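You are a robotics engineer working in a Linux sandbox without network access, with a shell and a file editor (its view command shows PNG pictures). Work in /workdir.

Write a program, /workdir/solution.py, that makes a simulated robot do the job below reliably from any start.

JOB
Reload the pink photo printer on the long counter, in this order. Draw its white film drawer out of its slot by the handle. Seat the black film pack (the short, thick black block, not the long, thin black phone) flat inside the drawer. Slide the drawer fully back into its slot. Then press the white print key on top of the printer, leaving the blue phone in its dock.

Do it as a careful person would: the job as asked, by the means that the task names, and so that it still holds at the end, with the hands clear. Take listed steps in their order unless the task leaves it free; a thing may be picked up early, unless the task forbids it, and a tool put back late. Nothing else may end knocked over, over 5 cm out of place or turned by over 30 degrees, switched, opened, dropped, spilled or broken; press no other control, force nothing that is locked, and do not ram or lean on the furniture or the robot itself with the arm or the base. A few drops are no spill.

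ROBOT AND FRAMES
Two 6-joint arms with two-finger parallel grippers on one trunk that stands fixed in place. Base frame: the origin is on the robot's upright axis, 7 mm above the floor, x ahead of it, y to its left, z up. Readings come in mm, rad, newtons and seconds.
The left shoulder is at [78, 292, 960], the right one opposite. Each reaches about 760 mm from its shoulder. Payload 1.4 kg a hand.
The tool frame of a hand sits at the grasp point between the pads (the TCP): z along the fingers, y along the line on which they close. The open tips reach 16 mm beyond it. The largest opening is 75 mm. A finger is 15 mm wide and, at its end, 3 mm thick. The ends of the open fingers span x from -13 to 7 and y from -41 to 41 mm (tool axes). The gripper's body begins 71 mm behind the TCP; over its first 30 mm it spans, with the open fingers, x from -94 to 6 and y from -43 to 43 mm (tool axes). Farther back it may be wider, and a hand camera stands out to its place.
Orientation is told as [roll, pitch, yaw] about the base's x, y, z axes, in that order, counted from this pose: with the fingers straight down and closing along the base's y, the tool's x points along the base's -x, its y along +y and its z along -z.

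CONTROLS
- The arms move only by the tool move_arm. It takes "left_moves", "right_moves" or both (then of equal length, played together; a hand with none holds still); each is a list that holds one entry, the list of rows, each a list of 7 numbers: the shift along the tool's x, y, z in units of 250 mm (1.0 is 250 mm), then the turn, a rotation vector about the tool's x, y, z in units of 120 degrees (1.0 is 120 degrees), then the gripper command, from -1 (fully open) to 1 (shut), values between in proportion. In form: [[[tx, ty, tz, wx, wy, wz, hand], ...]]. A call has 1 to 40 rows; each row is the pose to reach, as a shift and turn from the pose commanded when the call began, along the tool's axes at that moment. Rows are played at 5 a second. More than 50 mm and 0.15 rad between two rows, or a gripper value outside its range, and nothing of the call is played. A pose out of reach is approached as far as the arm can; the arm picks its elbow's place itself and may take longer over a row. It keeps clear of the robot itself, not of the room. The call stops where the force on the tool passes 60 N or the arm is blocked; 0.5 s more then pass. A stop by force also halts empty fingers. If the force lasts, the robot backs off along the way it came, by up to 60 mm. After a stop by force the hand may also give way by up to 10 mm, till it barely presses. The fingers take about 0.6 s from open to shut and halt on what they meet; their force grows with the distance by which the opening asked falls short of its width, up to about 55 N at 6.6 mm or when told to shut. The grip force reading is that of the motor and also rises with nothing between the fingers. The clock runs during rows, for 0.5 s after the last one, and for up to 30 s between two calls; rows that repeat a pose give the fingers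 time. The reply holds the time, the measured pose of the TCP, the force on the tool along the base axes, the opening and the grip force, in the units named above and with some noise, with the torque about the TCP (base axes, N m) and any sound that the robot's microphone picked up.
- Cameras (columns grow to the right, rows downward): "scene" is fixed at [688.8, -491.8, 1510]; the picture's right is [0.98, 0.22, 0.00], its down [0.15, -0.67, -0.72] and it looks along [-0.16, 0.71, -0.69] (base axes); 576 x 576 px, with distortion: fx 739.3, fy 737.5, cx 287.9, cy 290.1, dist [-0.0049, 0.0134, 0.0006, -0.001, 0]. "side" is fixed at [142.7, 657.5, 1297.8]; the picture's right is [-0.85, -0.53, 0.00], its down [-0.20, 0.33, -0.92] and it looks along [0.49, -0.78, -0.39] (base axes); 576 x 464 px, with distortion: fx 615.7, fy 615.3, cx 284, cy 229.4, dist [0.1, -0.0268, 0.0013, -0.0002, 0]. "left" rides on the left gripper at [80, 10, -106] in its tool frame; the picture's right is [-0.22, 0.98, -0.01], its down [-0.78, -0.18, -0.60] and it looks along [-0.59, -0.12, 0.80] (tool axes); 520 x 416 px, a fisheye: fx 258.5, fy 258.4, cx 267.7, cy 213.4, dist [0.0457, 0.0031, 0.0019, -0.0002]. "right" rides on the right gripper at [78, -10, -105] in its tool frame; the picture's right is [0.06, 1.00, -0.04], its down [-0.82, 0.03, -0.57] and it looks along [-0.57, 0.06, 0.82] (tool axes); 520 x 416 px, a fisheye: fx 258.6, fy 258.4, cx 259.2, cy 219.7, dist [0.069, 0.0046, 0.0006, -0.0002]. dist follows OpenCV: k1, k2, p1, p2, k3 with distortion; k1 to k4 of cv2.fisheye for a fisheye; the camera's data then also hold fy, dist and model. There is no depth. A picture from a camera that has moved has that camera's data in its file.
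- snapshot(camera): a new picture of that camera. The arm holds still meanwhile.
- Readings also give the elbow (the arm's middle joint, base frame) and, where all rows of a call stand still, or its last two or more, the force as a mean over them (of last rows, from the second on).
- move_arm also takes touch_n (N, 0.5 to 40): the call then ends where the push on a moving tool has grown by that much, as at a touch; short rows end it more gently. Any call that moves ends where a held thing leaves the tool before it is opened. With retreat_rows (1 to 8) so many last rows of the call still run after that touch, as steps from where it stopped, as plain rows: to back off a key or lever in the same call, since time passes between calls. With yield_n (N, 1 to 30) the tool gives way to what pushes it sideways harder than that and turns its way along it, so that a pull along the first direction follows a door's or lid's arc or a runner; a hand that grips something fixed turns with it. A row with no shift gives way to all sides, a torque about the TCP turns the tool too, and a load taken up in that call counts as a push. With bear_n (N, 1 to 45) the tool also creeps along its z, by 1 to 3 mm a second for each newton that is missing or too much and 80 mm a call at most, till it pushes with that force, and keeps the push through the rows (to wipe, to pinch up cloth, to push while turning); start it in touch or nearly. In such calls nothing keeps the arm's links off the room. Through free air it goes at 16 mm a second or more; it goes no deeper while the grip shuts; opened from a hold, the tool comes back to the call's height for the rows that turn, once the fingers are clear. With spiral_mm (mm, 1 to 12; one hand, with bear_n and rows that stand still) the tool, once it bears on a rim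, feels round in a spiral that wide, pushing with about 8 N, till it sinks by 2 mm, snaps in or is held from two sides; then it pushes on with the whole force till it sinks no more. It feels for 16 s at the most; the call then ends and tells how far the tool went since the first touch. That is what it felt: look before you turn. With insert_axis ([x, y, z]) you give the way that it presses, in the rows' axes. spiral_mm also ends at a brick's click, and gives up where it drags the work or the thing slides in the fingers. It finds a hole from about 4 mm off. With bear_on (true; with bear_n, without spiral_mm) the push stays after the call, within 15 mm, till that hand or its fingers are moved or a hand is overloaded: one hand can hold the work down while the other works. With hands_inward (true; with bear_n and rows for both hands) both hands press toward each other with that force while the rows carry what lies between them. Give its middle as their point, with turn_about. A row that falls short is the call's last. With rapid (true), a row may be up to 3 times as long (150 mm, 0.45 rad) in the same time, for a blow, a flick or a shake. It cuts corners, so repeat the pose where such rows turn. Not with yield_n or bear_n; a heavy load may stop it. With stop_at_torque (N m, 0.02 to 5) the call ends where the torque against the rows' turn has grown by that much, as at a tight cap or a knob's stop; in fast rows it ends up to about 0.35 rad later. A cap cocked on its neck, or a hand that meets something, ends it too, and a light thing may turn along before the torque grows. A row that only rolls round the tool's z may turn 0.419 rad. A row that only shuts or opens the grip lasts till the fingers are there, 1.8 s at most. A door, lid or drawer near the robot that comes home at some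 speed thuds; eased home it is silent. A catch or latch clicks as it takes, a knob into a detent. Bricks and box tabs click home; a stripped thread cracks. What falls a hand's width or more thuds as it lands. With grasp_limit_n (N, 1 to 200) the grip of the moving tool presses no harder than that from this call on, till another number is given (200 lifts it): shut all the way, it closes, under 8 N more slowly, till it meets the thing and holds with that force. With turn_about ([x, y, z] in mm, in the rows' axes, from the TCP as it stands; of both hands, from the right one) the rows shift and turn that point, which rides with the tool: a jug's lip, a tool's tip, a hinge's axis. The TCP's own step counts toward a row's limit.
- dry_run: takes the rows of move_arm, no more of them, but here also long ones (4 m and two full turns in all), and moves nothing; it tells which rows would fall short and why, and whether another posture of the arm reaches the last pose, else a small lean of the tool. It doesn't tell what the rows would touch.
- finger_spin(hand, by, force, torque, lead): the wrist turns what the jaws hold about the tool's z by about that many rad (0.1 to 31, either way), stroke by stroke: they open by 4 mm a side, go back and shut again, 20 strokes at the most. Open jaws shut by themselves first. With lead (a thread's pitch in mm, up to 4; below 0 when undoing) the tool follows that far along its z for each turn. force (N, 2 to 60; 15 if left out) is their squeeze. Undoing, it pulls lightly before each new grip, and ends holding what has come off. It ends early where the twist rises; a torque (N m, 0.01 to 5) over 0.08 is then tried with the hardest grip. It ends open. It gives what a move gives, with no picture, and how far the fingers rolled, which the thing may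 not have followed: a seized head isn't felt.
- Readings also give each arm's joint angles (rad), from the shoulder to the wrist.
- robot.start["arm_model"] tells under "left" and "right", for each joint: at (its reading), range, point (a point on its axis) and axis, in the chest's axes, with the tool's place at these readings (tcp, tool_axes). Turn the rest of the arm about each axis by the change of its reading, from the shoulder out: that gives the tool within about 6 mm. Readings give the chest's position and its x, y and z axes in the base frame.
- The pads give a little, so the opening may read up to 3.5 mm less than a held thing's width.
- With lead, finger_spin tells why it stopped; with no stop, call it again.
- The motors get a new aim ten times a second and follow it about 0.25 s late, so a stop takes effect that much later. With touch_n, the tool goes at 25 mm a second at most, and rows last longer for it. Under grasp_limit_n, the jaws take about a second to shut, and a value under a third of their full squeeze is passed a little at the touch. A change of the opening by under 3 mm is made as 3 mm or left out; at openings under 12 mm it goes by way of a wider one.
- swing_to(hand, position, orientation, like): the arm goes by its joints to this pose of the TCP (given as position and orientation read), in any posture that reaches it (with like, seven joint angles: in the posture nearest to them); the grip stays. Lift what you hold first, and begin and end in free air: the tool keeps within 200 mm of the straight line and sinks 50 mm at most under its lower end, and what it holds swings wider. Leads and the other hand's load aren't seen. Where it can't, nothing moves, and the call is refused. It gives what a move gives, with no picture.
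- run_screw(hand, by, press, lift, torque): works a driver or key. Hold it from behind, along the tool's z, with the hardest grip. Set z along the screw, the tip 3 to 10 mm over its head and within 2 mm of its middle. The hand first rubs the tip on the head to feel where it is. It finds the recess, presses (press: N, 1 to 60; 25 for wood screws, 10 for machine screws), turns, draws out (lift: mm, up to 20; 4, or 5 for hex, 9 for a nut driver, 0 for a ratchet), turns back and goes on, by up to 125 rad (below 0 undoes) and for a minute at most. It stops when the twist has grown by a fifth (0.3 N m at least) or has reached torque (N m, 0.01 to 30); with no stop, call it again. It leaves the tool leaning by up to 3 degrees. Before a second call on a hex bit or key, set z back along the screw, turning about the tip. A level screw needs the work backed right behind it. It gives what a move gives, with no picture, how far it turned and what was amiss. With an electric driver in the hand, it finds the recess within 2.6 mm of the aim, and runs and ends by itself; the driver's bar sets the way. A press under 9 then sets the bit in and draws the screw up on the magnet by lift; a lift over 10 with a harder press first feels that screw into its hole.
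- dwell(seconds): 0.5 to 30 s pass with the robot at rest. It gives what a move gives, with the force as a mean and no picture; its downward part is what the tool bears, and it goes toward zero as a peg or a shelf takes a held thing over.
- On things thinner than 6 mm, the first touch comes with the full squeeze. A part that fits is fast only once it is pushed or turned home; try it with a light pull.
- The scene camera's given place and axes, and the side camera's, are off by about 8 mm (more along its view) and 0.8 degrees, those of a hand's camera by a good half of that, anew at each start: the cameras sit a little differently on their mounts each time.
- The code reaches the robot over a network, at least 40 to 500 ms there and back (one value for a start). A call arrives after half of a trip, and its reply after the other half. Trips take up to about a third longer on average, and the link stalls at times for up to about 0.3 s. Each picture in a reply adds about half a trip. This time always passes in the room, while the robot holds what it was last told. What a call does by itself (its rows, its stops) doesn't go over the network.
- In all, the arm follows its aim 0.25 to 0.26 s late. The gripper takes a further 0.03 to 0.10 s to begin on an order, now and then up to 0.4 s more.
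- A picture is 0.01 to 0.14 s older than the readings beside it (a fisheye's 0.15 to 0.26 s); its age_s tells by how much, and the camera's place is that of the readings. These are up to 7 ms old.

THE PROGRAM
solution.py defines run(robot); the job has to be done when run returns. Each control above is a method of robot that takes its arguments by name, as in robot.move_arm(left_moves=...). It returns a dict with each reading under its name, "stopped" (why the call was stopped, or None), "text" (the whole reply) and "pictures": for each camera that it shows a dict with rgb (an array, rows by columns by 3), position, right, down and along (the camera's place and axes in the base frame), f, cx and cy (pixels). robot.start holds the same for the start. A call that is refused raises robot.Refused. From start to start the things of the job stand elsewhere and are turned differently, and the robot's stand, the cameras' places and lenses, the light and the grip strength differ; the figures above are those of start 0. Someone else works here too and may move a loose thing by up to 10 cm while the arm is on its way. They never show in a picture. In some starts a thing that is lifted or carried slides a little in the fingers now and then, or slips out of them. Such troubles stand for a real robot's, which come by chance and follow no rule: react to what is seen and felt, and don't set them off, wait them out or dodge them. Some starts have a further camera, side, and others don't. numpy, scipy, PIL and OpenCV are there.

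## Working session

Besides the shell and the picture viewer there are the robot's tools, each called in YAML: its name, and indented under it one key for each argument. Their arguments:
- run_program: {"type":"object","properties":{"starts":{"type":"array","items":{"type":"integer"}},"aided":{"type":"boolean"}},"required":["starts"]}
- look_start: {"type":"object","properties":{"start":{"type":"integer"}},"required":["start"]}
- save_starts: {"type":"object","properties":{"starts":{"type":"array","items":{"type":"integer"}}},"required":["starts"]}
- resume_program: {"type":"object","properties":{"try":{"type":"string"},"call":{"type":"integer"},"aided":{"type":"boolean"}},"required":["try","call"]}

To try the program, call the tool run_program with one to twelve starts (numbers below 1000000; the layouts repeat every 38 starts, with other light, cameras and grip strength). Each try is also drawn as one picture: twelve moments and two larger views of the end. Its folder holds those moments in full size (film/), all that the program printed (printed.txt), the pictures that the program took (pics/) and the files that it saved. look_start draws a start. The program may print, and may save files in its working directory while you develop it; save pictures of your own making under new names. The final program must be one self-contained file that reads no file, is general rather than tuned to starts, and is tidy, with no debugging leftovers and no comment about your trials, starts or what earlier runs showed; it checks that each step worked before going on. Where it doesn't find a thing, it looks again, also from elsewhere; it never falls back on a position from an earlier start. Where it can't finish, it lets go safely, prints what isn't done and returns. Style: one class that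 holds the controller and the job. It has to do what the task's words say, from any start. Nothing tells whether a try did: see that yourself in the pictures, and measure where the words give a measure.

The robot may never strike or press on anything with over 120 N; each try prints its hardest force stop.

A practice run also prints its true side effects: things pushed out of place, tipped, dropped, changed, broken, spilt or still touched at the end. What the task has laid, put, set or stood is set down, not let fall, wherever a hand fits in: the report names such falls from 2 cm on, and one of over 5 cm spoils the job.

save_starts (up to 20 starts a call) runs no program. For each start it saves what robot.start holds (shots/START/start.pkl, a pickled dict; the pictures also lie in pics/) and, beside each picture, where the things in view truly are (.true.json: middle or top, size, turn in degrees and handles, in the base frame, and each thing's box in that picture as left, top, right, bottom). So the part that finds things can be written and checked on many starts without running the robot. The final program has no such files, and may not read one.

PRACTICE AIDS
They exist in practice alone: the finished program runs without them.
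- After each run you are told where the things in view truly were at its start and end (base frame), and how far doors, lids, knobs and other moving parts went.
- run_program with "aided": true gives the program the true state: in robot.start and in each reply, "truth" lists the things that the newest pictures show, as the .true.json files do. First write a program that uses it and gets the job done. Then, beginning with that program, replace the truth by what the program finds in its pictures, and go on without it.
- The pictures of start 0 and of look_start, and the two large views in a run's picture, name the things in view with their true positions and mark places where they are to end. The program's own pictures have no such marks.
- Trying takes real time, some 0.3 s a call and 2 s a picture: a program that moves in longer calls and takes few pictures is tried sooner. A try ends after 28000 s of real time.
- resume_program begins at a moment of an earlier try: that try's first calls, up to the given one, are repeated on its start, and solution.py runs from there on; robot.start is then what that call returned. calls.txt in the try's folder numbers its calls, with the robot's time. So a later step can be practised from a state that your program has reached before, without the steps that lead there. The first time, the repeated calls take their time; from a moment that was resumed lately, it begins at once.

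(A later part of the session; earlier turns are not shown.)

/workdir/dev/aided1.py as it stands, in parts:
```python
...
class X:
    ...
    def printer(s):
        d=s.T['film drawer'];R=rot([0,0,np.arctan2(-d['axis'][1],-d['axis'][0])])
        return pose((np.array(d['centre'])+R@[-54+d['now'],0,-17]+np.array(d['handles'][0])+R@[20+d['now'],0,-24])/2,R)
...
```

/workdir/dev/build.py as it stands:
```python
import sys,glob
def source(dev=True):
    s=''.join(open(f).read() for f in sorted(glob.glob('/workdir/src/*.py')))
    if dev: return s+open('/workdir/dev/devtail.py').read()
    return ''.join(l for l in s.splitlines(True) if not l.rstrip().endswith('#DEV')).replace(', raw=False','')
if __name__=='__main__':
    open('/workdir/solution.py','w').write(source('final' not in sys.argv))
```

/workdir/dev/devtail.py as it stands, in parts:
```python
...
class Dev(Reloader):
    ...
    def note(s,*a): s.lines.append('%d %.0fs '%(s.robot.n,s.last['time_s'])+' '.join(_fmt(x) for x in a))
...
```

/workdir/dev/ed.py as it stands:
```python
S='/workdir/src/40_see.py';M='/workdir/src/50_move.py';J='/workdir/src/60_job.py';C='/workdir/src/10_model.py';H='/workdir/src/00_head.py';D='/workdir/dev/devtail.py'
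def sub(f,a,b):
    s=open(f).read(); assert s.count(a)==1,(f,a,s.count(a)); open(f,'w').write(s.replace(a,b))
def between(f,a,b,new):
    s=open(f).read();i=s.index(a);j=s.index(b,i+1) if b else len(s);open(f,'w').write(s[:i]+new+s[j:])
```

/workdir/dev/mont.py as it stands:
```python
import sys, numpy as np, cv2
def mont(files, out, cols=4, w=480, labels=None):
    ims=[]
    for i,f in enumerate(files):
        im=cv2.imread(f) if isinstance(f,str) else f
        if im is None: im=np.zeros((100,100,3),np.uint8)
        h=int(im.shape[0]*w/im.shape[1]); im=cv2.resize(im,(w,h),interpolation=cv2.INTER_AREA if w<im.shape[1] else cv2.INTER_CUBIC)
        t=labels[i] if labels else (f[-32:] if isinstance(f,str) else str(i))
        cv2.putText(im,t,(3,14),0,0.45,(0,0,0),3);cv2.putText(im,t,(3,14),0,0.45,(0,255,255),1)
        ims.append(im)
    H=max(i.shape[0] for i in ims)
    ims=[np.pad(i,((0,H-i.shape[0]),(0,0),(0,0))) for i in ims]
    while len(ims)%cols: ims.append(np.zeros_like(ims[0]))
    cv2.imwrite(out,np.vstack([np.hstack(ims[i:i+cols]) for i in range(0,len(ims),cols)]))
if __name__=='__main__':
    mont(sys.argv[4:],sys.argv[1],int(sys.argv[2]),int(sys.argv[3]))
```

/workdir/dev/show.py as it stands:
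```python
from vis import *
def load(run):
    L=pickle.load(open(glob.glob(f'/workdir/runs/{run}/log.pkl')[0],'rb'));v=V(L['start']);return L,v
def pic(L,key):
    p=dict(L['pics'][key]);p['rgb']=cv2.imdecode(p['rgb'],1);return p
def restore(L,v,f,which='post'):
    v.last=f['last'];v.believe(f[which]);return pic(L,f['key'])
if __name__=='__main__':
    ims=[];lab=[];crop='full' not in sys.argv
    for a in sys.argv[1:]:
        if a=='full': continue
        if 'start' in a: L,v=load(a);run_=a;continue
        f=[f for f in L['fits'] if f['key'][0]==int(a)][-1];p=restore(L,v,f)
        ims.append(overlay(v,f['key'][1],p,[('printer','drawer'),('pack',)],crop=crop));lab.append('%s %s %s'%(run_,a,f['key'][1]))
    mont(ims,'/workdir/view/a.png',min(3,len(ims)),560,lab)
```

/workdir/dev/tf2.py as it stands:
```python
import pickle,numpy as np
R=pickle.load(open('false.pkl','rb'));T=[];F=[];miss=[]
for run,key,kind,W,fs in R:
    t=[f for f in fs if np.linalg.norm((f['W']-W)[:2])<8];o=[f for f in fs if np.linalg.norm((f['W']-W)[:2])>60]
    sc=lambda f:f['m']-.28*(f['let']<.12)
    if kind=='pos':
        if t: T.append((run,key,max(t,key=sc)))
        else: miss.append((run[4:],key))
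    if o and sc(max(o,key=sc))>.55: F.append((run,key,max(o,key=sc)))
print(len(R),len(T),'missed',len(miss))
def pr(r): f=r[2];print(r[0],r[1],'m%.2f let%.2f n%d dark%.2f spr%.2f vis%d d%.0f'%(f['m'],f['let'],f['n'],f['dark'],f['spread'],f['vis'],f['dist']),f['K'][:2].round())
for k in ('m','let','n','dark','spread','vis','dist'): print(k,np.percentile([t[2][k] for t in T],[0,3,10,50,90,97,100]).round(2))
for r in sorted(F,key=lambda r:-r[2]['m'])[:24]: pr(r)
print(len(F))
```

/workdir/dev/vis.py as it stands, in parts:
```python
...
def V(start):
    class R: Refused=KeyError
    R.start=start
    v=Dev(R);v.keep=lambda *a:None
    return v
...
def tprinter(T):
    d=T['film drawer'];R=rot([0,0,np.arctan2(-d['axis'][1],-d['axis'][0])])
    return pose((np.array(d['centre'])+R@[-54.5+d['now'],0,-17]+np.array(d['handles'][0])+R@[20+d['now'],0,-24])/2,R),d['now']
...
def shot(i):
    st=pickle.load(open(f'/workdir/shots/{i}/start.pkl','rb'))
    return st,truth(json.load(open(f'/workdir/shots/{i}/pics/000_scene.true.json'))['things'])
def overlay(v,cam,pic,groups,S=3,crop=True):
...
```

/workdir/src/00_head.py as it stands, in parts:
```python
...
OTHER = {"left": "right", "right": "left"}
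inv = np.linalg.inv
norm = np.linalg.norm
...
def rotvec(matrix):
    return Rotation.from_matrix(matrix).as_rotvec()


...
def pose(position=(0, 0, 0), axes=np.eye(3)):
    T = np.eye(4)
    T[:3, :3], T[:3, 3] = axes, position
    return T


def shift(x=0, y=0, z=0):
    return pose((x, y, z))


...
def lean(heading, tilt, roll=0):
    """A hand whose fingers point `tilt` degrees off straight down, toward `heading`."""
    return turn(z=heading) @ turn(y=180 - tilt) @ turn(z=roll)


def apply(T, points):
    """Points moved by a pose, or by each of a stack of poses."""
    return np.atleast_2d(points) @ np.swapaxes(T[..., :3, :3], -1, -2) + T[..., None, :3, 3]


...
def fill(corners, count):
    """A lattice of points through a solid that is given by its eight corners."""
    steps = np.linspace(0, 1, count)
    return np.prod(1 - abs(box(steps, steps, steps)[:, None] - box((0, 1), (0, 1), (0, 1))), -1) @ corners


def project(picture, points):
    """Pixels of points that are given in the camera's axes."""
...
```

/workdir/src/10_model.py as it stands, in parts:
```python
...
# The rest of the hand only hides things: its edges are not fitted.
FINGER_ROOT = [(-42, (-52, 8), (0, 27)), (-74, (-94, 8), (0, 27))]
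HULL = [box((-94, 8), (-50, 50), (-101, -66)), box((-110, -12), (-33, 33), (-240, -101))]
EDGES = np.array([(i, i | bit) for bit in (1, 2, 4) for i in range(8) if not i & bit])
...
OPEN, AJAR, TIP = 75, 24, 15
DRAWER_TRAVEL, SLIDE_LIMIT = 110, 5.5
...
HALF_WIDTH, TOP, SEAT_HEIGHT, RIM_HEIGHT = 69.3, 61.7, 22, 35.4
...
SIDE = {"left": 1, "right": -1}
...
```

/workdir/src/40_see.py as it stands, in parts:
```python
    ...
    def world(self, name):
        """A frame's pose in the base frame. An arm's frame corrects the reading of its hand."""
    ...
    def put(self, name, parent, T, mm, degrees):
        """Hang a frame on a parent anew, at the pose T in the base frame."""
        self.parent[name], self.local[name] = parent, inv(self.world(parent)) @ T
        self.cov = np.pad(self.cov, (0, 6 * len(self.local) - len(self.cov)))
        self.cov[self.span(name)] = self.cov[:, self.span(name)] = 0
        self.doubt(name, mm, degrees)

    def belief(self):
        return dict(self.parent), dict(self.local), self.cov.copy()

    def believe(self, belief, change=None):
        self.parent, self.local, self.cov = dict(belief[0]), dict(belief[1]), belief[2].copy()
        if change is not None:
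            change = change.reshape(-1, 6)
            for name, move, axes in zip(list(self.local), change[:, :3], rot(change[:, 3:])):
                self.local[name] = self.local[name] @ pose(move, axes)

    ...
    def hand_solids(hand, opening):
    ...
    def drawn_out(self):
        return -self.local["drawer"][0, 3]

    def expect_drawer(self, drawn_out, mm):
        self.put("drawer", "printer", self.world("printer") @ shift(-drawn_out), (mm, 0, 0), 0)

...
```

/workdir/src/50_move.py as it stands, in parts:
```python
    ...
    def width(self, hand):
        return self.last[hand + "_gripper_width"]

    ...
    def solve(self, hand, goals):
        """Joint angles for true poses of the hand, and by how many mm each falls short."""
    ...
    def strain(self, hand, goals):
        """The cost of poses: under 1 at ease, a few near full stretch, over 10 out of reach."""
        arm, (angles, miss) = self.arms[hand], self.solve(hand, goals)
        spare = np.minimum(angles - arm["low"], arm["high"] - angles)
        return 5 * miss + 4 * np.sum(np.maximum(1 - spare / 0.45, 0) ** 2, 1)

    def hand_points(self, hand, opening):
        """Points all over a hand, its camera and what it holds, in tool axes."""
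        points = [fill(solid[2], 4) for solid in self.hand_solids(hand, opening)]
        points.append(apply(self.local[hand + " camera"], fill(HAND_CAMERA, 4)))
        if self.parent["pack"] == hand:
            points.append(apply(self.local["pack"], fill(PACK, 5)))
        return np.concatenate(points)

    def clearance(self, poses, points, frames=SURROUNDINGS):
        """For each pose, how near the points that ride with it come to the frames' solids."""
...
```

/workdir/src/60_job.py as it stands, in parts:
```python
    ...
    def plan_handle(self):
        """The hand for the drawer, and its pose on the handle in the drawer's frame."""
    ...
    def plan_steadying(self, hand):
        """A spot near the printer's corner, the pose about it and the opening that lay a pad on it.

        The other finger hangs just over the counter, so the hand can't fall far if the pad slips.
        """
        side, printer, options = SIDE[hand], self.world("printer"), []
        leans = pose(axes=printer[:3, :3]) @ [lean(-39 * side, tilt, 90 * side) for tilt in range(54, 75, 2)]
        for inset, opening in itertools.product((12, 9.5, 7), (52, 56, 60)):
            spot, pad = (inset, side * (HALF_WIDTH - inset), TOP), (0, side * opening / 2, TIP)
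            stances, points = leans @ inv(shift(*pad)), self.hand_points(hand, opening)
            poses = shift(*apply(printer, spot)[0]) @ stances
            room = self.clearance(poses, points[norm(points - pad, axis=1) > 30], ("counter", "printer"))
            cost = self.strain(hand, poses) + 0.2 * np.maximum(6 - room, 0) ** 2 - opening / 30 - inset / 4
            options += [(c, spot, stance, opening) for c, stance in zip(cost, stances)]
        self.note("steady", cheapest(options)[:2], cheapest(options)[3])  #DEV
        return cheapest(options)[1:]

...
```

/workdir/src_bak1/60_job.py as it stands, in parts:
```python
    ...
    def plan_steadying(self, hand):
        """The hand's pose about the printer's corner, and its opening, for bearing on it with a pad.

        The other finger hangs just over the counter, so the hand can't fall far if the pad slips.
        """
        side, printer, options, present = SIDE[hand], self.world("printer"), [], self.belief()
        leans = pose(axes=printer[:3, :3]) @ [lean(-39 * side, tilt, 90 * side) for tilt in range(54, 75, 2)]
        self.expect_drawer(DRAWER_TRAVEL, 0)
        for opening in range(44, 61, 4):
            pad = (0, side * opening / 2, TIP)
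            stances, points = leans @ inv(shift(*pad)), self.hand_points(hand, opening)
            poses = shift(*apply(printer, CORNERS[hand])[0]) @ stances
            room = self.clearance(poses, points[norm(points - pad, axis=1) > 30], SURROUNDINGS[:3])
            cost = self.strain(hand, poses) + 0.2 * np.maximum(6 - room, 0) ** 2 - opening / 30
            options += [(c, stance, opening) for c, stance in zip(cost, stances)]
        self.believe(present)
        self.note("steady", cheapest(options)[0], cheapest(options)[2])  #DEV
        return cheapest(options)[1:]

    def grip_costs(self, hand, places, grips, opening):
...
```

```bash
cd /workdir/dev && python3 tf2.py; cat > tbrace.py <<'E'
from vis import *
from scipy.spatial import cKDTree
def dense(v,h,o): return np.concatenate([fill(s[2],14) for s in v.hand_solids(h,o)])
for i in range(20):
    st,T=shot(i);v=V(st);P,now=tprinter(T)
    v.put('counter',None,shift(z=P[2,3]),0,0);v.put('printer','counter',P,0,0);v.expect_drawer(0,0)
    v.needs_steadying=True
    h,g=v.plan_handle();o=OTHER[h];t0=time.time()
    spot,ax,w=v.plan_steadying(o);t0=time.time()-t0
    B=shift(*apply(P,spot)[0])@ax
    q,m=v.solve(o,[B,shift(z=14)@B])
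    D=dense(v,o,w);t=cKDTree(apply(B,D));c=np.array([t.query(apply(P@shift(-x)@g,dense(v,h,AJAR)))[0].min() for x in (0,30,60,110)])
    v.expect_drawer(110,0);low=D[norm(D-(0,SIDE[o]*w/2,TIP),axis=1)>30]
    c2=[v.clearance([B],low,(f,))[0] for f in ('printer','drawer','counter')]
    z=(inv(P)@B)[:3,2]
    print('%2d'%i,P[:2,3].round(),'%3.0f'%np.degrees(rotvec(P[:3,:3])[2]),o[0],'h%.0f t%.0f w%d'%(np.degrees(np.arctan2(z[1],z[0])),np.degrees(np.arccos(-ax[2,2])),w),' '.join('%.2f'%a for a in q[0]),m.round(),'hands',c.round(),'room',np.round(c2),v.lines[-1][12:],'%.1fs'%t0)
E
python3 tbrace.py
```

```text
244 118 missed 24
m [0.59 0.77 0.84 0.92 0.96 0.97 0.98]
let [-0.23  0.27  0.41  0.64  0.82  0.94  0.98]
n [ 17.    23.02  35.7   76.   101.   105.49 111.  ]
dark [0.05 0.09 0.25 0.64 0.86 0.95 1.  ]
spread [0.03 0.04 0.05 0.12 0.29 0.38 1.48]
vis [4.   7.02 8.   8.   8.   8.   8.  ]
dist [ 132.58  139.19  150.69  201.32  868.31  991.84 1323.04]
010_start13 (2, 'right') m0.90 let-0.01 n26 dark0.21 spr1.51 vis4 d395 [-112. -430.]
026_start14 (2, 'right') m0.90 let-0.06 n29 dark0.32 spr0.32 vis6 d388 [-120. -414.]
010_start12 (7, 'right') m0.85 let-0.09 n18 dark0.64 spr0.66 vis8 d678 [ 71. 513.]
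010_start12 (60, 'right') m0.72 let0.18 n12 dark0.06 spr1.81 vis4 d618 [ 54. 516.]
009_start3 (7, 'right') m0.70 let0.44 n44 dark0.10 spr1.40 vis4 d196 [-296. -229.]
010_start7 (58, 'right') m0.63 let0.16 n15 dark0.29 spr0.87 vis8 d707 [105. 475.]
6
 0 [723.  92.]   3 r h39 t62 w56 0.45 1.30 0.83 -0.05 1.31 -1.71 [0. 0.] hands [19. 25. 33. 46.] room [ 7. 12.  8.] [-4.4 [12 -57.3 61.7]] 56 0.1s
 1 [693.  96.]   5 r h39 t58 w60 0.47 1.15 1.03 -0.03 1.32 -1.73 [0. 0.] hands [17. 21. 30. 48.] room [12. 16.  6.] [-4.4 [12 -57.3 61.7]] 60 0.1s
 2 [728.  99.]   2 r h39 t62 w56 0.46 1.33 0.75 -0.00 1.34 -1.69 [0. 0.] hands [19. 25. 33. 46.] room [ 7. 12.  8.] [-4.4 [12 -57.3 61.7]] 56 0.1s
 3 [700.  73.]   2 r h39 t58 w60 0.45 1.13 1.10 -0.08 1.34 -1.72 [0. 0.] hands [17. 21. 30. 48.] room [12. 16.  6.] [-4.5 [12 -57.3 61.7]] 60 0.1s
 4 [740.  36.]   2 r h39 t62 w56 0.35 1.23 0.93 -0.07 1.25 -1.75 [0. 0.] hands [19. 25. 33. 46.] room [ 7. 12.  8.] [-4.2 [12 -57.3 61.7]] 56 0.1s
 5 [701. -11.]  -4 r h39 t58 w60 0.34 0.98 1.40 -0.24 1.34 -1.72 [0. 0.] hands [17. 21. 30. 48.] room [12. 16.  6.] [-4.5 [12 -57.3 61.7]] 60 0.1s
 6 [740.  -7.]   1 l h-39 t62 w56 0.33 1.16 1.08 -0.15 1.28 -1.73 [0. 0.] hands [19. 27. 34. 46.] room [ 7. 12.  8.] [-4.3 [12 57.3 61.7]] 56 0.1s
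 7 [732. -46.]  -7 l h-39 t62 w56 0.35 1.27 0.88 -0.04 1.18 -1.79 [0. 0.] hands [19. 25. 33. 46.] room [ 7. 12.  8.] [-3.8 [12 57.3 61.7]] 56 0.1s
 8 [730.  97.]   4 r h39 t64 w56 0.45 1.33 0.75 -0.04 1.30 -1.71 [0. 0.] hands [20. 26. 34. 45.] room [ 5. 10.  7.] [-4.2 [12 -57.3 61.7]] 56 0.1s
 9 [720. 104.]   3 r h39 t62 w56 0.47 1.30 0.81 -0.04 1.34 -1.69 [0. 0.] hands [19. 25. 33. 46.] room [ 7. 12.  8.] [-4.5 [12 -57.3 61.7]] 56 0.1s
10 [720.  25.]  -4 r h39 t58 w60 0.39 1.11 1.17 -0.14 1.38 -1.69 [0. 0.] hands [17. 21. 30. 48.] room [12. 16.  6.] [-4.7 [12 -57.3 61.7]] 60 0.1s
11 [725.  63.]  -1 r h39 t58 w60 0.43 1.21 0.95 -0.01 1.38 -1.69 [0. 0.] hands [17. 21. 30. 48.] room [12. 16.  6.] [-4.6 [12 -57.3 61.7]] 60 0.1s
12 [729. -30.]  -7 l h-39 t62 w56 0.33 1.22 0.97 -0.09 1.15 -1.81 [0. 0.] hands [19. 25. 33. 46.] room [ 7. 12.  8.] [-3.6 [12 57.3 61.7]] 56 0.1s
13 [713.  84.]   5 r h39 t58 w60 0.44 1.22 0.90 0.03 1.30 -1.75 [0. 0.] hands [17. 21. 30. 48.] room [12. 16.  6.] [-4.3 [12 -57.3 61.7]] 60 0.1s
14 [742.  61.]  -2 r h39 t58 w60 0.42 1.31 0.77 0.07 1.37 -1.70 [0. 0.] hands [17. 22. 31. 48.] room [12. 16.  6.] [-4.6 [12 -57.3 61.7]] 60 0.1s
15 [705. 150.]   6 r h39 t64 w56 0.54 1.39 0.67 -0.02 1.35 -1.68 [0. 0.] hands [20. 26. 34. 45.] room [ 5. 10.  7.] [-4.0 [12 -57.3 61.7]] 56 0.1s
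16 [731.  68.]  -2 r h39 t58 w60 0.44 1.23 0.87 0.04 1.39 -1.69 [0. 0.] hands [17. 21. 30. 48.] room [12. 16.  6.] [-4.7 [12 -57.3 61.7]] 60 0.1s
17 [714.  39.]   3 r h39 t62 w56 0.37 1.13 1.15 -0.19 1.26 -1.75 [0. 0.] hands [19. 25. 33. 46.] room [ 7. 12.  8.] [-4.2 [12 -57.3 61.7]] 56 0.1s
18 [720. 162.]   6 r h39 t70 w52 0.53 1.51 0.52 -0.09 1.33 -1.66 [0. 0.] hands [29. 33. 39. 46.] room [ 5. 11.  7.] [-1.4 [7 -62.3 61.7]] 52 0.1s
19 [715.   7.]  -5 r h39 t58 w60 0.37 1.03 1.27 -0.15 1.38 -1.69 [0. 0.] hands [17. 21. 30. 48.] room [12. 16.  6.] [-4.7 [12 -57.3 61.7]] 60 0.1s
```

```bash
cd /workdir/dev && cat > t5.py <<'E'
from show import *
def dense(v,h,o): return np.concatenate([fill(s[2],14) for s in v.hand_solids(h,o)])
L,v=load(sys.argv[1]);o=sys.argv[2];a,b=int(sys.argv[3]),int(sys.argv[4])
for f in L['fits']:
    if a<=f['key'][0]<=b and f['frames'][0]=='printer' and f['key'][1]!='scene':
        restore(L,v,f);B=v.world(o);w=v.width(o);D=dense(v,o,w);pad=(0,SIDE[o]*w/2,TIP);low=D[norm(D-pad,axis=1)>30]
        R=inv(v.world('printer'))@B;z=R[:3,2]
        c=[v.clearance([B],p[None],('drawer',))[0] for p in low[::3]]
        print(f['key'][0],'out %.0f'%v.drawn_out(),'pad',apply(R,pad)[0],'h%.1f t%.1f'%(np.degrees(np.arctan2(z[1],z[0])),np.degrees(np.arccos(-z[2]))),'roll %.1f'%np.degrees(np.arcsin(R[2,0])),np.round([v.clearance([B],low,(k,))[0] for k in ('printer','drawer','counter')]),low[::3][np.argmin(c)])
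E
python3 t5.py 026_start8 right 30 84; python3 t5.py 026_start13 right 30 78; grep haul ../runs/026_start8/notes.txt | head -20
```

```text
30 out 4 pad [ 12.2 -56.7  74.7] h39.0 t64.0 roll -0.2 [ 4. 22. 20.] [-6.2 28.  13.1]
35 out 4 pad [ 11.2 -57.1  61.7] h39.2 t63.9 roll 0.0 [ 6. 23.  7.] [-6.2 28.  13.1]
37 out 4 pad [ 11.2 -57.3  61.7] h39.1 t63.9 roll 0.0 [ 6. 23.  7.] [-6.2 28.  13.1]
44 out 13 pad [ 10.4 -60.6  53.6] h39.0 t63.4 roll -0.2 [ 9. 23. -1.] [-11.3  28.6  10. ]
47 out 25 pad [ 10.3 -60.7  53.6] h39.0 t63.4 roll -0.2 [ 9. 23. -1.] [-15.3  28.3   4.2]
50 out 35 pad [ 10.4 -60.8  53.6] h39.0 t63.4 roll -0.2 [ 9. 23. -1.] [-15.3  28.3   4.2]
53 out 45 pad [ 10.4 -60.8  53.6] h39.0 t63.4 roll -0.2 [ 9. 23. -1.] [-15.3  28.3   4.2]
56 out 55 pad [ 10.5 -60.9  53.6] h39.0 t63.4 roll -0.2 [ 9. 23. -1.] [-15.3  28.3   4.2]
59 out 66 pad [ 10.6 -61.2  53.3] h39.0 t62.8 roll -0.3 [10. 23. -2.] [-15.3  28.3   4.2]
62 out 77 pad [ 10.7 -61.   53.7] h39.1 t62.8 roll -0.3 [10. 21. -1.] [-55.2  28.3 -44.5]
65 out 88 pad [ 10.7 -61.1  53.7] h39.1 t62.8 roll -0.3 [10. 18. -1.] [-64.9  28.3 -51.8]
68 out 99 pad [ 10.8 -61.2  53.7] h39.1 t62.8 roll -0.3 [10. 15. -1.] [-74.6  28.3 -59.2]
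71 out 103 pad [ 10.7 -61.4  53.9] h39.6 t62.9 roll -0.3 [10. 15. -1.] [-74.6  28.6 -59.2]
74 out 106 pad [ 10.9 -61.2  54. ] h40.2 t62.9 roll -0.3 [10. 15. -2.] [-74.6  28.7 -59.2]
77 out 107 pad [ 10.8 -61.2  54. ] h40.4 t62.9 roll -0.4 [10. 15. -2.] [-74.6  28.9 -59.2]
80 out 108 pad [ 10.9 -61.3  54.2] h40.6 t63.0 roll -0.4 [10. 16. -2.] [-74.6  29.  -59.2]
30 out 0 pad [ 13.5 -55.1  75.6] h38.1 t57.5 roll 0.8 [10. 28. 20.] [-3.1 30.  14.9]
35 out 0 pad [ 12.  -57.1  63.4] h39.0 t57.9 roll 0.1 [12. 30.  8.] [-3.1 30.  14.9]
37 out 0 pad [ 12.  -57.1  63.4] h39.1 t57.9 roll 0.1 [12. 30.  8.] [-3.1 30.  14.9]
44 out 4 pad [ 11.9 -60.2  54. ] h40.0 t57.8 roll -0.9 [15. 32. -2.] [-6.2 30.2 13.1]
47 out 14 pad [ 12.1 -60.2  54. ] h40.0 t57.8 roll -0.9 [15. 28. -2.] [-11.3  30.7  10. ]
50 out 23 pad [ 11.9 -60.2  54. ] h39.9 t57.8 roll -0.9 [15. 26. -2.] [-12.3  30.4   8.5]
53 out 33 pad [ 12.1 -60.   54. ] h39.7 t57.8 roll -0.8 [15. 26. -2.] [-15.3  30.4   4.2]
56 out 44 pad [ 12.1 -60.   54. ] h39.8 t57.8 roll -0.8 [15. 26. -2.] [-15.3  30.4   4.2]
59 out 54 pad [ 12.1 -60.   54. ] h39.7 t57.8 roll -0.8 [15. 26. -2.] [-15.3  30.4   4.2]
62 out 64 pad [ 12.1 -59.9  54. ] h39.7 t57.8 roll -0.8 [15. 26. -2.] [-15.3  30.4   4.2]
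65 out 75 pad [ 12.3 -59.9  54. ] h39.7 t57.8 roll -0.8 [14. 23. -2.] [-55.2  30.4 -44.5]
68 out 87 pad [ 12.1 -60.   53.9] h39.6 t57.8 roll -0.7 [15. 20. -2.] [-64.9  30.4 -51.8]
71 out 98 pad [ 12.2 -59.9  53.9] h39.6 t57.8 roll -0.7 [15. 17. -2.] [-71.4  32.5 -56.8]
74 out 109 pad [ 12.2 -60.   53.9] h39.6 t57.8 roll -0.7 [15. 16. -2.] [-77.8  34.6 -61.7]
20 28s haul -12.0 1.5 lag 6.9 slid -2.9 out 3.4
44 72s haul -11.0 4.9 lag 2.3 slid -0.13 out 13.2
47 74s haul -11.0 6.1 lag -0.22 slid -0.11 out 25.3
50 76s haul -11.0 6.0 lag 0.89 slid -0.10 out 35.1
53 78s haul -11.0 6.4 lag 0.49 slid -0.07 out 45.5
56 80s haul -11.0 6.7 lag 0.50 slid -0.05 out 55.5
59 82s haul -11.0 6.9 lag -0.00 slid 0.08 out 66.4
62 84s haul -11.0 6.9 lag 0.19 slid 0.14 out 77.0
65 86s haul -11.0 7.0 lag 0.10 slid 0.15 out 87.7
68 88s haul -11.0 7.1 lag -0.31 slid 0.13 out 99.3
71 90s haul -11.0 6.9 lag 5.9 slid -0.77 out 103.3
74 92s haul -9.2 9.9 lag 4.6 slid -1.8 out 105.9
77 94s haul -6.6 12.1 lag 4.2 slid -2.3 out 107.0
80 96s haul -5.5 13.0 lag 3.6 slid -2.4 out 107.6
136 191s haul 11.0 13.0 lag -4.6 slid 0.38 out 97.2
139 193s haul 11.0 10.7 lag -0.30 slid 0.45 out 85.9
142 195s haul 11.0 10.5 lag -0.30 slid 0.50 out 74.4
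145 197s haul 11.0 10.4 lag -0.50 slid 0.52 out 63.8
148 199s haul 11.0 10.1 lag -0.30 slid 0.58 out 52.7
151 201s haul 11.0 10.0 lag 0.30 slid 0.60 out 42.4
```

```bash
cd /workdir/dev && python3 - <<'E'
from show import *
L,v=load('026_start8');ims=[];lab=[]
for n in (67,68,79,80):
    f=[f for f in L['fits'] if f['key'][0]==n][-1];p=restore(L,v,f)
    im=overlay(v,f['key'][1],p,[('printer','drawer'),('right',)],S=4,crop=True);ims.append(im);lab.append(str(f['key']))
mont(ims,'/workdir/view/a.png',2,760,lab)
E
```

```text
(no output)
```

View /workdir/view/a.png

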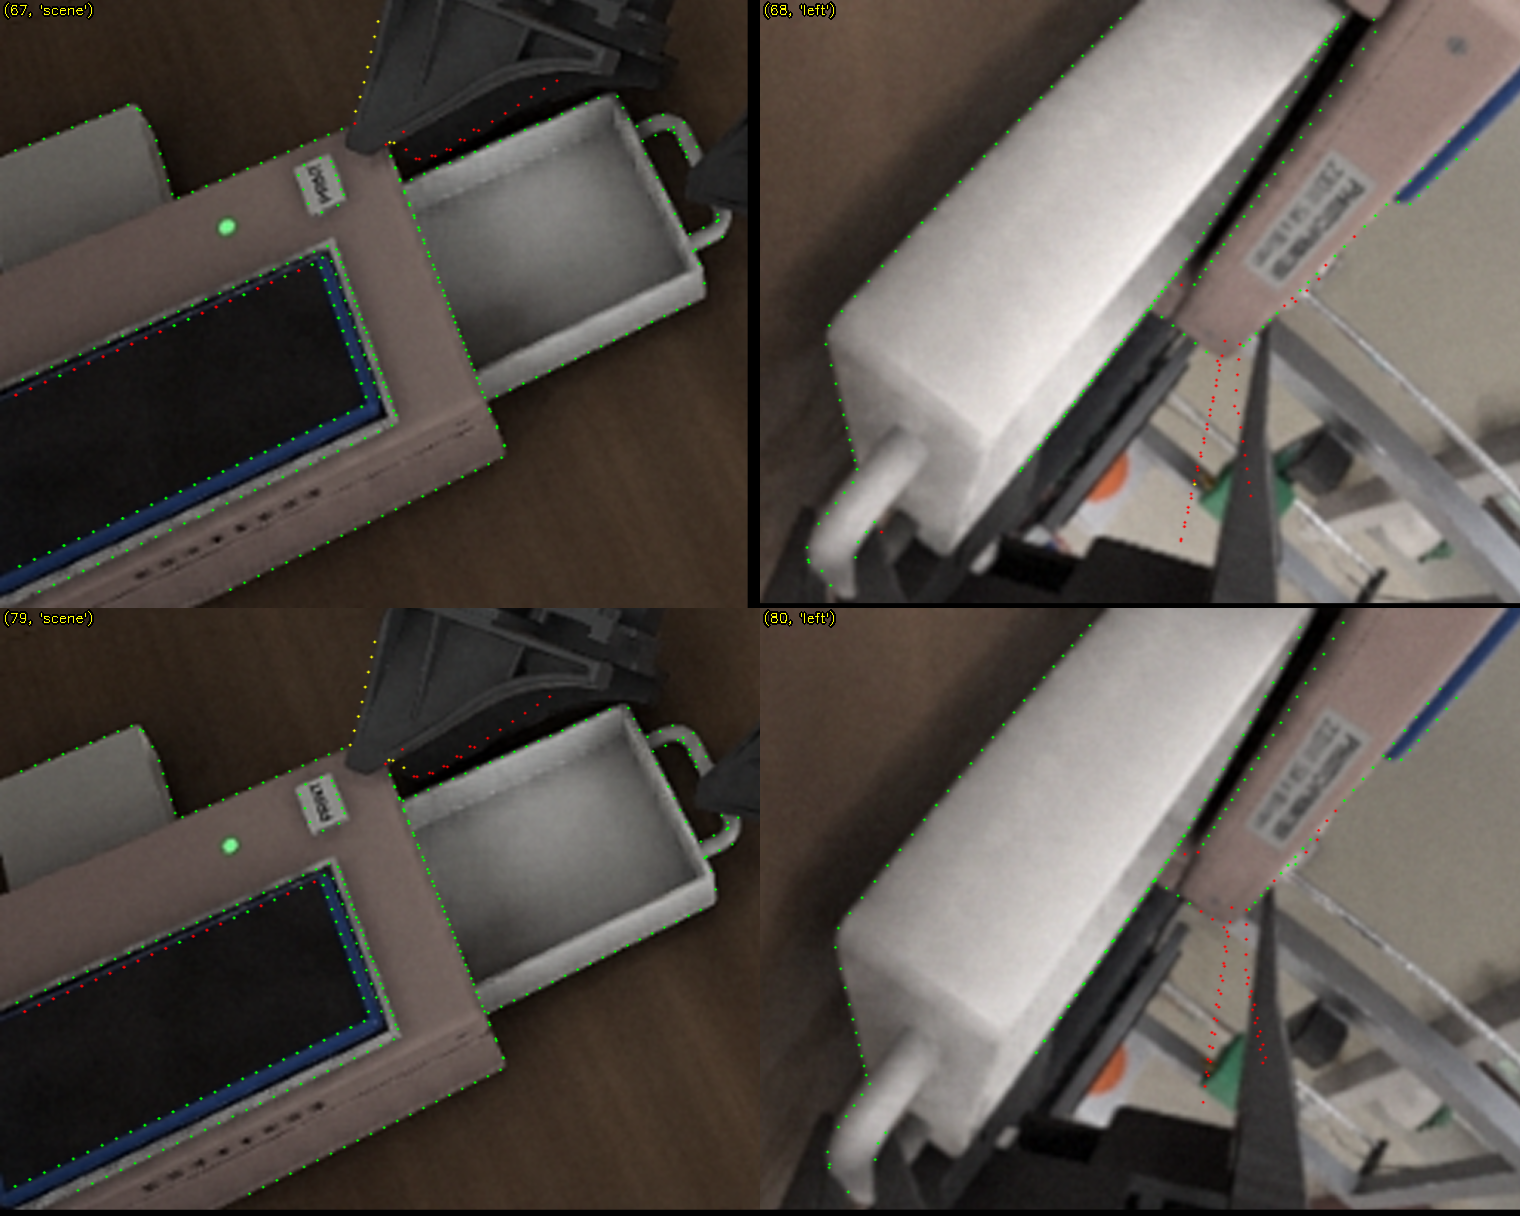

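```bash
cd /workdir/dev && python3 - <<'E'
from show import *
L,v=load('026_start8');ims=[];lab=[]
f=[f for f in L['fits'] if f['key'][0]==67][-1];p=restore(L,v,f)
R=inv(v.world('printer'))@v.world('right');np.set_printoptions(precision=2);print(R, v.drawn_out())
for q in [(0,-28,15),(-74.6,28.3,-59.2),(-74.6,55,-59.2),(-94,28,-74),(-94,55,-74),(-45,28,-42),(-45,47,-42)]: print(q,apply(R,q))
S=5
im=cv2.resize(cv2.convertScaleAbs(p['rgb'][...,::-1],alpha=2.2),None,fx=S,fy=S,interpolation=cv2.INTER_CUBIC)
C=inv(v.world('scene camera'));al=[]
for fr,col,c in v.hand_solids('right',v.width('right')):
    px=(project(p,apply(C@shift(z=8)@v.world('right'),c))+.5)*S;al.append(px)
    for a,b in EDGES: cv2.line(im,tuple(px[a].astype(int)),tuple(px[b].astype(int)),(0,255,255) if c[:,1].mean()>1 else (0,255,0),1,cv2.LINE_AA)
a=np.vstack(al[2:]);lo=(a.min(0)-150).astype(int);hi=(a.max(0)+150).astype(int)
cv2.imwrite('/workdir/view/a.png',im[max(lo[1],0):hi[1],lo[0]:hi[0]])
E
```

```text
[[  0.63  -0.36   0.69  -9.69]
 [ -0.78  -0.28   0.56 -77.57]
 [ -0.01  -0.89  -0.46  35.36]
 [  0.     0.     0.     1.  ]] 98.96969961404508
(0, -28, 15) [[ 10.68 -61.22  53.43]]
(-74.6, 28.3, -59.2) [[-107.59  -60.82   37.59]]
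(-74.6, 55, -59.2) [[-117.15  -68.39   13.84]]
(-94, 28, -74) [[-129.9   -53.96   44.72]]
(-94, 55, -74) [[-139.56  -61.61   20.69]]
(-45, 28, -42) [[-77.   -74.1   29.86]]
(-45, 47, -42) [[-83.8  -79.48  12.95]]
```

View /workdir/view/a.png

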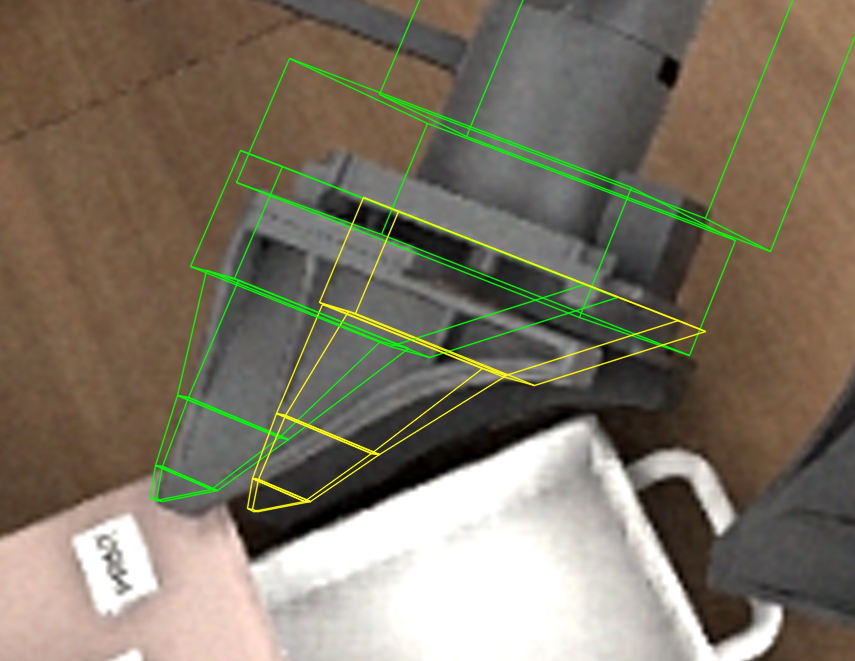

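```bash
cd /workdir/dev && cp -r ../src ../src_bak2 && python3 - <<'E'
from ed import *
sub(C,"FINGER_ROOT = [(-42, (-52, 8), (0, 27)), (-74, (-94, 8), (0, 27))]","FINGER_ROOT = [(-42, (-52, 8), (0, 27)), (-58, (-90, 8), (0, 27)), (-74, (-94, 8), (0, 27))]")
between(J,"        side, printer, options = SIDE[hand], self.world(\"printer\"), []\n        leans","        self.note(\"steady\"",'''        side, printer, options, present = SIDE[hand], self.world("printer"), [], self.belief()
        leans = pose(axes=printer[:3, :3]) @ [lean(-heading * side, tilt, 90 * side)
                                              for heading in (41, 43, 45) for tilt in range(54, 75, 2)]
        self.expect_drawer(DRAWER_TRAVEL + 15, 0)
        for inset, opening in itertools.product((12, 9.5, 7), (52, 56, 60)):
            spot, pad = (inset, side * (HALF_WIDTH - inset), TOP), (0, side * opening / 2, TIP)
            stances, points = leans @ inv(shift(*pad)), self.hand_points(hand, opening)
            poses, points = shift(*apply(printer, spot)[0]) @ stances, points[norm(points - pad, axis=1) > 30]
            room = np.minimum(self.clearance(poses, points, ("counter", "printer")),
                              self.clearance(poses, points, ("drawer",)) - 4)
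            cost = self.strain(hand, poses) + 0.2 * np.maximum(6 - room, 0) ** 2 - opening / 30 - inset / 4
            options += [(c, spot, stance, opening) for c, stance in zip(cost, stances)]
        self.believe(present)
''')
E
sed -i 's/v.expect_drawer(110,0)/v.expect_drawer(125,0)/' tbrace.py; python3 tbrace.py
```

```text
 0 [723.  92.]   3 r h43 t60 w60 0.43 1.31 0.77 0.04 1.24 -1.77 [0. 0.] hands [19. 23. 36. 54.] room [11. 11.  5.] [-4.0 [12 -57.3 61.7]] 60 0.3s
 1 [693.  96.]   5 r h41 t56 w60 0.46 1.16 0.97 0.06 1.29 -1.77 [0. 0.] hands [13. 19. 30. 51.] room [14. 10.  7.] [-4.1 [12 -57.3 61.7]] 60 0.3s
 2 [728.  99.]   2 r h45 t64 w56 0.43 1.34 0.76 -0.04 1.22 -1.75 [0. 0.] hands [26. 29. 40. 57.] room [ 5. 12.  7.] [-4.0 [12 -57.3 61.7]] 56 0.4s
 3 [700.  73.]   2 r h41 t56 w60 0.44 1.13 1.05 0.01 1.31 -1.75 [0. 0.] hands [13. 19. 30. 51.] room [14. 10.  7.] [-4.3 [12 -57.3 61.7]] 60 0.3s
 4 [740.  36.]   2 r h41 t56 w60 0.35 1.25 0.78 0.17 1.24 -1.81 [0. 0.] hands [13. 20. 30. 52.] room [14. 10.  7.] [-3.8 [12 -57.3 61.7]] 60 0.3s
 5 [701. -11.]  -4 r h41 t56 w60 0.33 0.98 1.37 -0.16 1.31 -1.75 [0. 0.] hands [13. 19. 30. 51.] room [14. 10.  7.] [-4.3 [12 -57.3 61.7]] 60 0.3s
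 6 [740.  -7.]   1 l h-41 t56 w60 0.32 1.17 0.96 0.07 1.26 -1.79 [0. 0.] hands [13. 23. 31. 52.] room [14. 10.  7.] [-4.0 [12 57.3 61.7]] 60 0.3s
 7 [732. -46.]  -7 l h-43 t60 w60 0.33 1.30 0.79 0.08 1.11 -1.86 [0. 0.] hands [19. 23. 36. 54.] room [11. 11.  5.] [-3.1 [12 57.3 61.7]] 60 0.3s
 8 [730.  97.]   4 r h45 t64 w56 0.42 1.35 0.70 0.01 1.18 -1.77 [0. 0.] hands [26. 29. 40. 57.] room [ 5. 12.  7.] [-3.6 [12 -57.3 61.7]] 56 0.4s
 9 [720. 104.]   3 r h43 t60 w60 0.45 1.31 0.76 0.05 1.27 -1.75 [0. 0.] hands [19. 23. 36. 54.] room [11. 11.  5.] [-4.1 [12 -57.3 61.7]] 60 0.3s
10 [720.  25.]  -4 r h41 t56 w60 0.38 1.11 1.13 -0.06 1.35 -1.72 [0. 0.] hands [13. 19. 30. 51.] room [14. 10.  7.] [-4.5 [12 -57.3 61.7]] 60 0.3s
11 [725.  63.]  -1 r h41 t56 w60 0.42 1.22 0.90 0.07 1.34 -1.73 [0. 0.] hands [13. 19. 30. 51.] room [14. 10.  7.] [-4.4 [12 -57.3 61.7]] 60 0.3s
12 [729. -30.]  -7 l h-41 t56 w60 0.32 1.25 0.83 0.16 1.15 -1.88 [0. 0.] hands [13. 19. 30. 51.] room [14. 10.  7.] [-3.0 [12 57.3 61.7]] 60 0.3s
13 [713.  84.]   5 r h41 t56 w60 0.43 1.24 0.83 0.12 1.27 -1.78 [0. 0.] hands [13. 19. 30. 51.] room [14. 10.  7.] [-4.0 [12 -57.3 61.7]] 60 0.3s
14 [742.  61.]  -2 r h43 t60 w60 0.40 1.30 0.81 0.01 1.29 -1.74 [0. 0.] hands [19. 24. 38. 55.] room [11. 11.  5.] [-4.2 [12 -57.3 61.7]] 60 0.3s
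15 [705. 150.]   6 r h45 t68 w56 0.50 1.38 0.77 -0.16 1.22 -1.72 [0. 0.] hands [31. 33. 43. 58.] room [ 5. 11.  5.] [-3.5 [9.5 -59.8 61.7]] 56 0.4s
16 [731.  68.]  -2 r h41 t56 w60 0.43 1.25 0.81 0.12 1.36 -1.72 [0. 0.] hands [13. 19. 30. 51.] room [14. 10.  7.] [-4.5 [12 -57.3 61.7]] 60 0.3s
17 [714.  39.]   3 r h41 t56 w60 0.36 1.13 1.04 0.03 1.24 -1.80 [0. 0.] hands [13. 19. 30. 51.] room [14. 10.  7.] [-3.8 [12 -57.3 61.7]] 60 0.3s
18 [720. 162.]   6 r h45 t70 w52 0.50 1.53 0.45 -0.04 1.20 -1.71 [0. 0.] hands [35. 36. 45. 59.] room [ 5. 12.  7.] [-0.42 [7 -62.3 61.7]] 52 0.4s
19 [715.   7.]  -5 r h41 t56 w60 0.36 1.03 1.23 -0.08 1.35 -1.72 [0. 0.] hands [13. 19. 30. 51.] room [14. 10.  7.] [-4.5 [12 -57.3 61.7]] 60 0.3s
```

```bash
cd /workdir/dev && python3 - <<'E'
from ed import *
between(J,"        side, printer, options, present = SIDE[hand], self.world(\"printer\"), [], self.belief()\n        leans","        self.note(\"steady\"",'''        side, printer, options = SIDE[hand], self.world("printer"), []
        leans = pose(axes=printer[:3, :3]) @ [lean(-44 * side, tilt, 90 * side) for tilt in range(58, 75, 2)]
        for inset, opening in itertools.product((12, 9.5, 7), (52, 56, 60)):
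            spot, pad = (inset, side * (HALF_WIDTH - inset), TOP), (0, side * opening / 2, TIP)
            stances, points = leans @ inv(shift(*pad)), self.hand_points(hand, opening)
            poses = shift(*apply(printer, spot)[0]) @ stances
            room = self.clearance(poses, points[norm(points - pad, axis=1) > 30], ("counter", "printer"))
            cost = self.strain(hand, poses) + 0.2 * np.maximum(6 - room, 0) ** 2 - opening / 30 - inset / 4
            options += [(c, spot, stance, opening) for c, stance in zip(cost, stances)]
''')
E
python3 tbrace.py
```

```text
 0 [723.  92.]   3 r h44 t62 w56 0.42 1.31 0.80 -0.02 1.22 -1.77 [0. 0.] hands [23. 26. 38. 56.] room [ 7. 11.  8.] [-4.0 [12 -57.3 61.7]] 56 0.1s
 1 [693.  96.]   5 r h44 t62 w56 0.44 1.16 1.07 -0.13 1.21 -1.78 [0. 0.] hands [23. 26. 38. 56.] room [ 7. 11.  8.] [-3.9 [12 -57.3 61.7]] 56 0.1s
 2 [728.  99.]   2 r h44 t64 w56 0.43 1.34 0.77 -0.05 1.24 -1.74 [0. 0.] hands [24. 27. 38. 55.] room [5. 9. 7.] [-4.0 [12 -57.3 61.7]] 56 0.1s
 3 [700.  73.]   2 r h44 t62 w56 0.42 1.14 1.14 -0.18 1.23 -1.76 [0. 0.] hands [23. 26. 38. 56.] room [ 7. 11.  8.] [-4.1 [12 -57.3 61.7]] 56 0.1s
 4 [740.  36.]   2 r h44 t64 w56 0.33 1.24 0.93 -0.09 1.14 -1.80 [0. 0.] hands [24. 28. 40. 55.] room [5. 9. 7.] [-3.6 [12 -57.3 61.7]] 56 0.1s
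 5 [701. -11.]  -4 r h44 t62 w56 0.30 1.00 1.43 -0.34 1.23 -1.76 [0. 0.] hands [23. 26. 38. 56.] room [ 7. 11.  8.] [-4.0 [12 -57.3 61.7]] 56 0.1s
 6 [740.  -7.]   1 l h-44 t62 w56 0.30 1.17 1.05 -0.11 1.18 -1.79 [0. 0.] hands [22. 29. 41. 56.] room [ 7. 11.  8.] [-3.8 [12 57.3 61.7]] 56 0.1s
 7 [732. -46.]  -7 l h-44 t64 w56 0.32 1.30 0.85 -0.05 1.07 -1.84 [0. 0.] hands [24. 27. 38. 55.] room [5. 9. 7.] [-3.2 [12 57.3 61.7]] 56 0.1s
 8 [730.  97.]   4 r h44 t64 w56 0.42 1.35 0.71 0.00 1.20 -1.76 [0. 0.] hands [24. 27. 38. 55.] room [5. 9. 7.] [-3.7 [12 -57.3 61.7]] 56 0.1s
 9 [720. 104.]   3 r h44 t62 w56 0.45 1.30 0.79 -0.01 1.24 -1.75 [0. 0.] hands [23. 26. 38. 56.] room [ 7. 11.  8.] [-4.1 [12 -57.3 61.7]] 56 0.1s
10 [720.  25.]  -4 r h44 t62 w56 0.36 1.12 1.21 -0.25 1.27 -1.74 [0. 0.] hands [23. 26. 38. 56.] room [ 7. 11.  8.] [-4.3 [12 -57.3 61.7]] 56 0.1s
11 [725.  63.]  -1 r h44 t62 w56 0.40 1.21 1.00 -0.13 1.27 -1.74 [0. 0.] hands [23. 26. 38. 56.] room [ 7. 11.  8.] [-4.2 [12 -57.3 61.7]] 56 0.1s
12 [729. -30.]  -7 l h-44 t64 w56 0.30 1.25 0.95 -0.09 1.05 -1.86 [0. 0.] hands [24. 27. 38. 55.] room [5. 9. 7.] [-3.0 [12 57.3 61.7]] 56 0.1s
13 [713.  84.]   5 r h44 t62 w56 0.41 1.23 0.94 -0.07 1.19 -1.79 [0. 0.] hands [23. 26. 38. 56.] room [ 7. 11.  8.] [-3.8 [12 -57.3 61.7]] 56 0.1s
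14 [742.  61.]  -2 r h44 t62 w56 0.39 1.30 0.83 -0.05 1.26 -1.74 [0. 0.] hands [22. 27. 39. 56.] room [ 7. 11.  8.] [-4.2 [12 -57.3 61.7]] 56 0.1s
15 [705. 150.]   6 r h44 t66 w56 0.51 1.37 0.74 -0.10 1.24 -1.72 [0. 0.] hands [28. 30. 40. 57.] room [ 7. 10.  6.] [-3.6 [9.5 -59.8 61.7]] 56 0.1s
16 [731.  68.]  -2 r h44 t62 w56 0.41 1.23 0.93 -0.08 1.28 -1.73 [0. 0.] hands [23. 26. 38. 56.] room [ 7. 11.  8.] [-4.3 [12 -57.3 61.7]] 56 0.1s
17 [714.  39.]   3 r h44 t62 w56 0.34 1.14 1.12 -0.15 1.16 -1.81 [0. 0.] hands [23. 26. 38. 56.] room [ 7. 11.  8.] [-3.7 [12 -57.3 61.7]] 56 0.1s
18 [720. 162.]   6 r h44 t70 w52 0.51 1.53 0.47 -0.05 1.22 -1.70 [0. 0.] hands [34. 35. 43. 57.] room [ 5. 10.  7.] [-0.72 [7 -62.3 61.7]] 52 0.1s
19 [715.   7.]  -5 r h44 t62 w56 0.34 1.04 1.31 -0.26 1.27 -1.74 [0. 0.] hands [23. 26. 38. 56.] room [ 7. 11.  8.] [-4.2 [12 -57.3 61.7]] 56 0.1s
```

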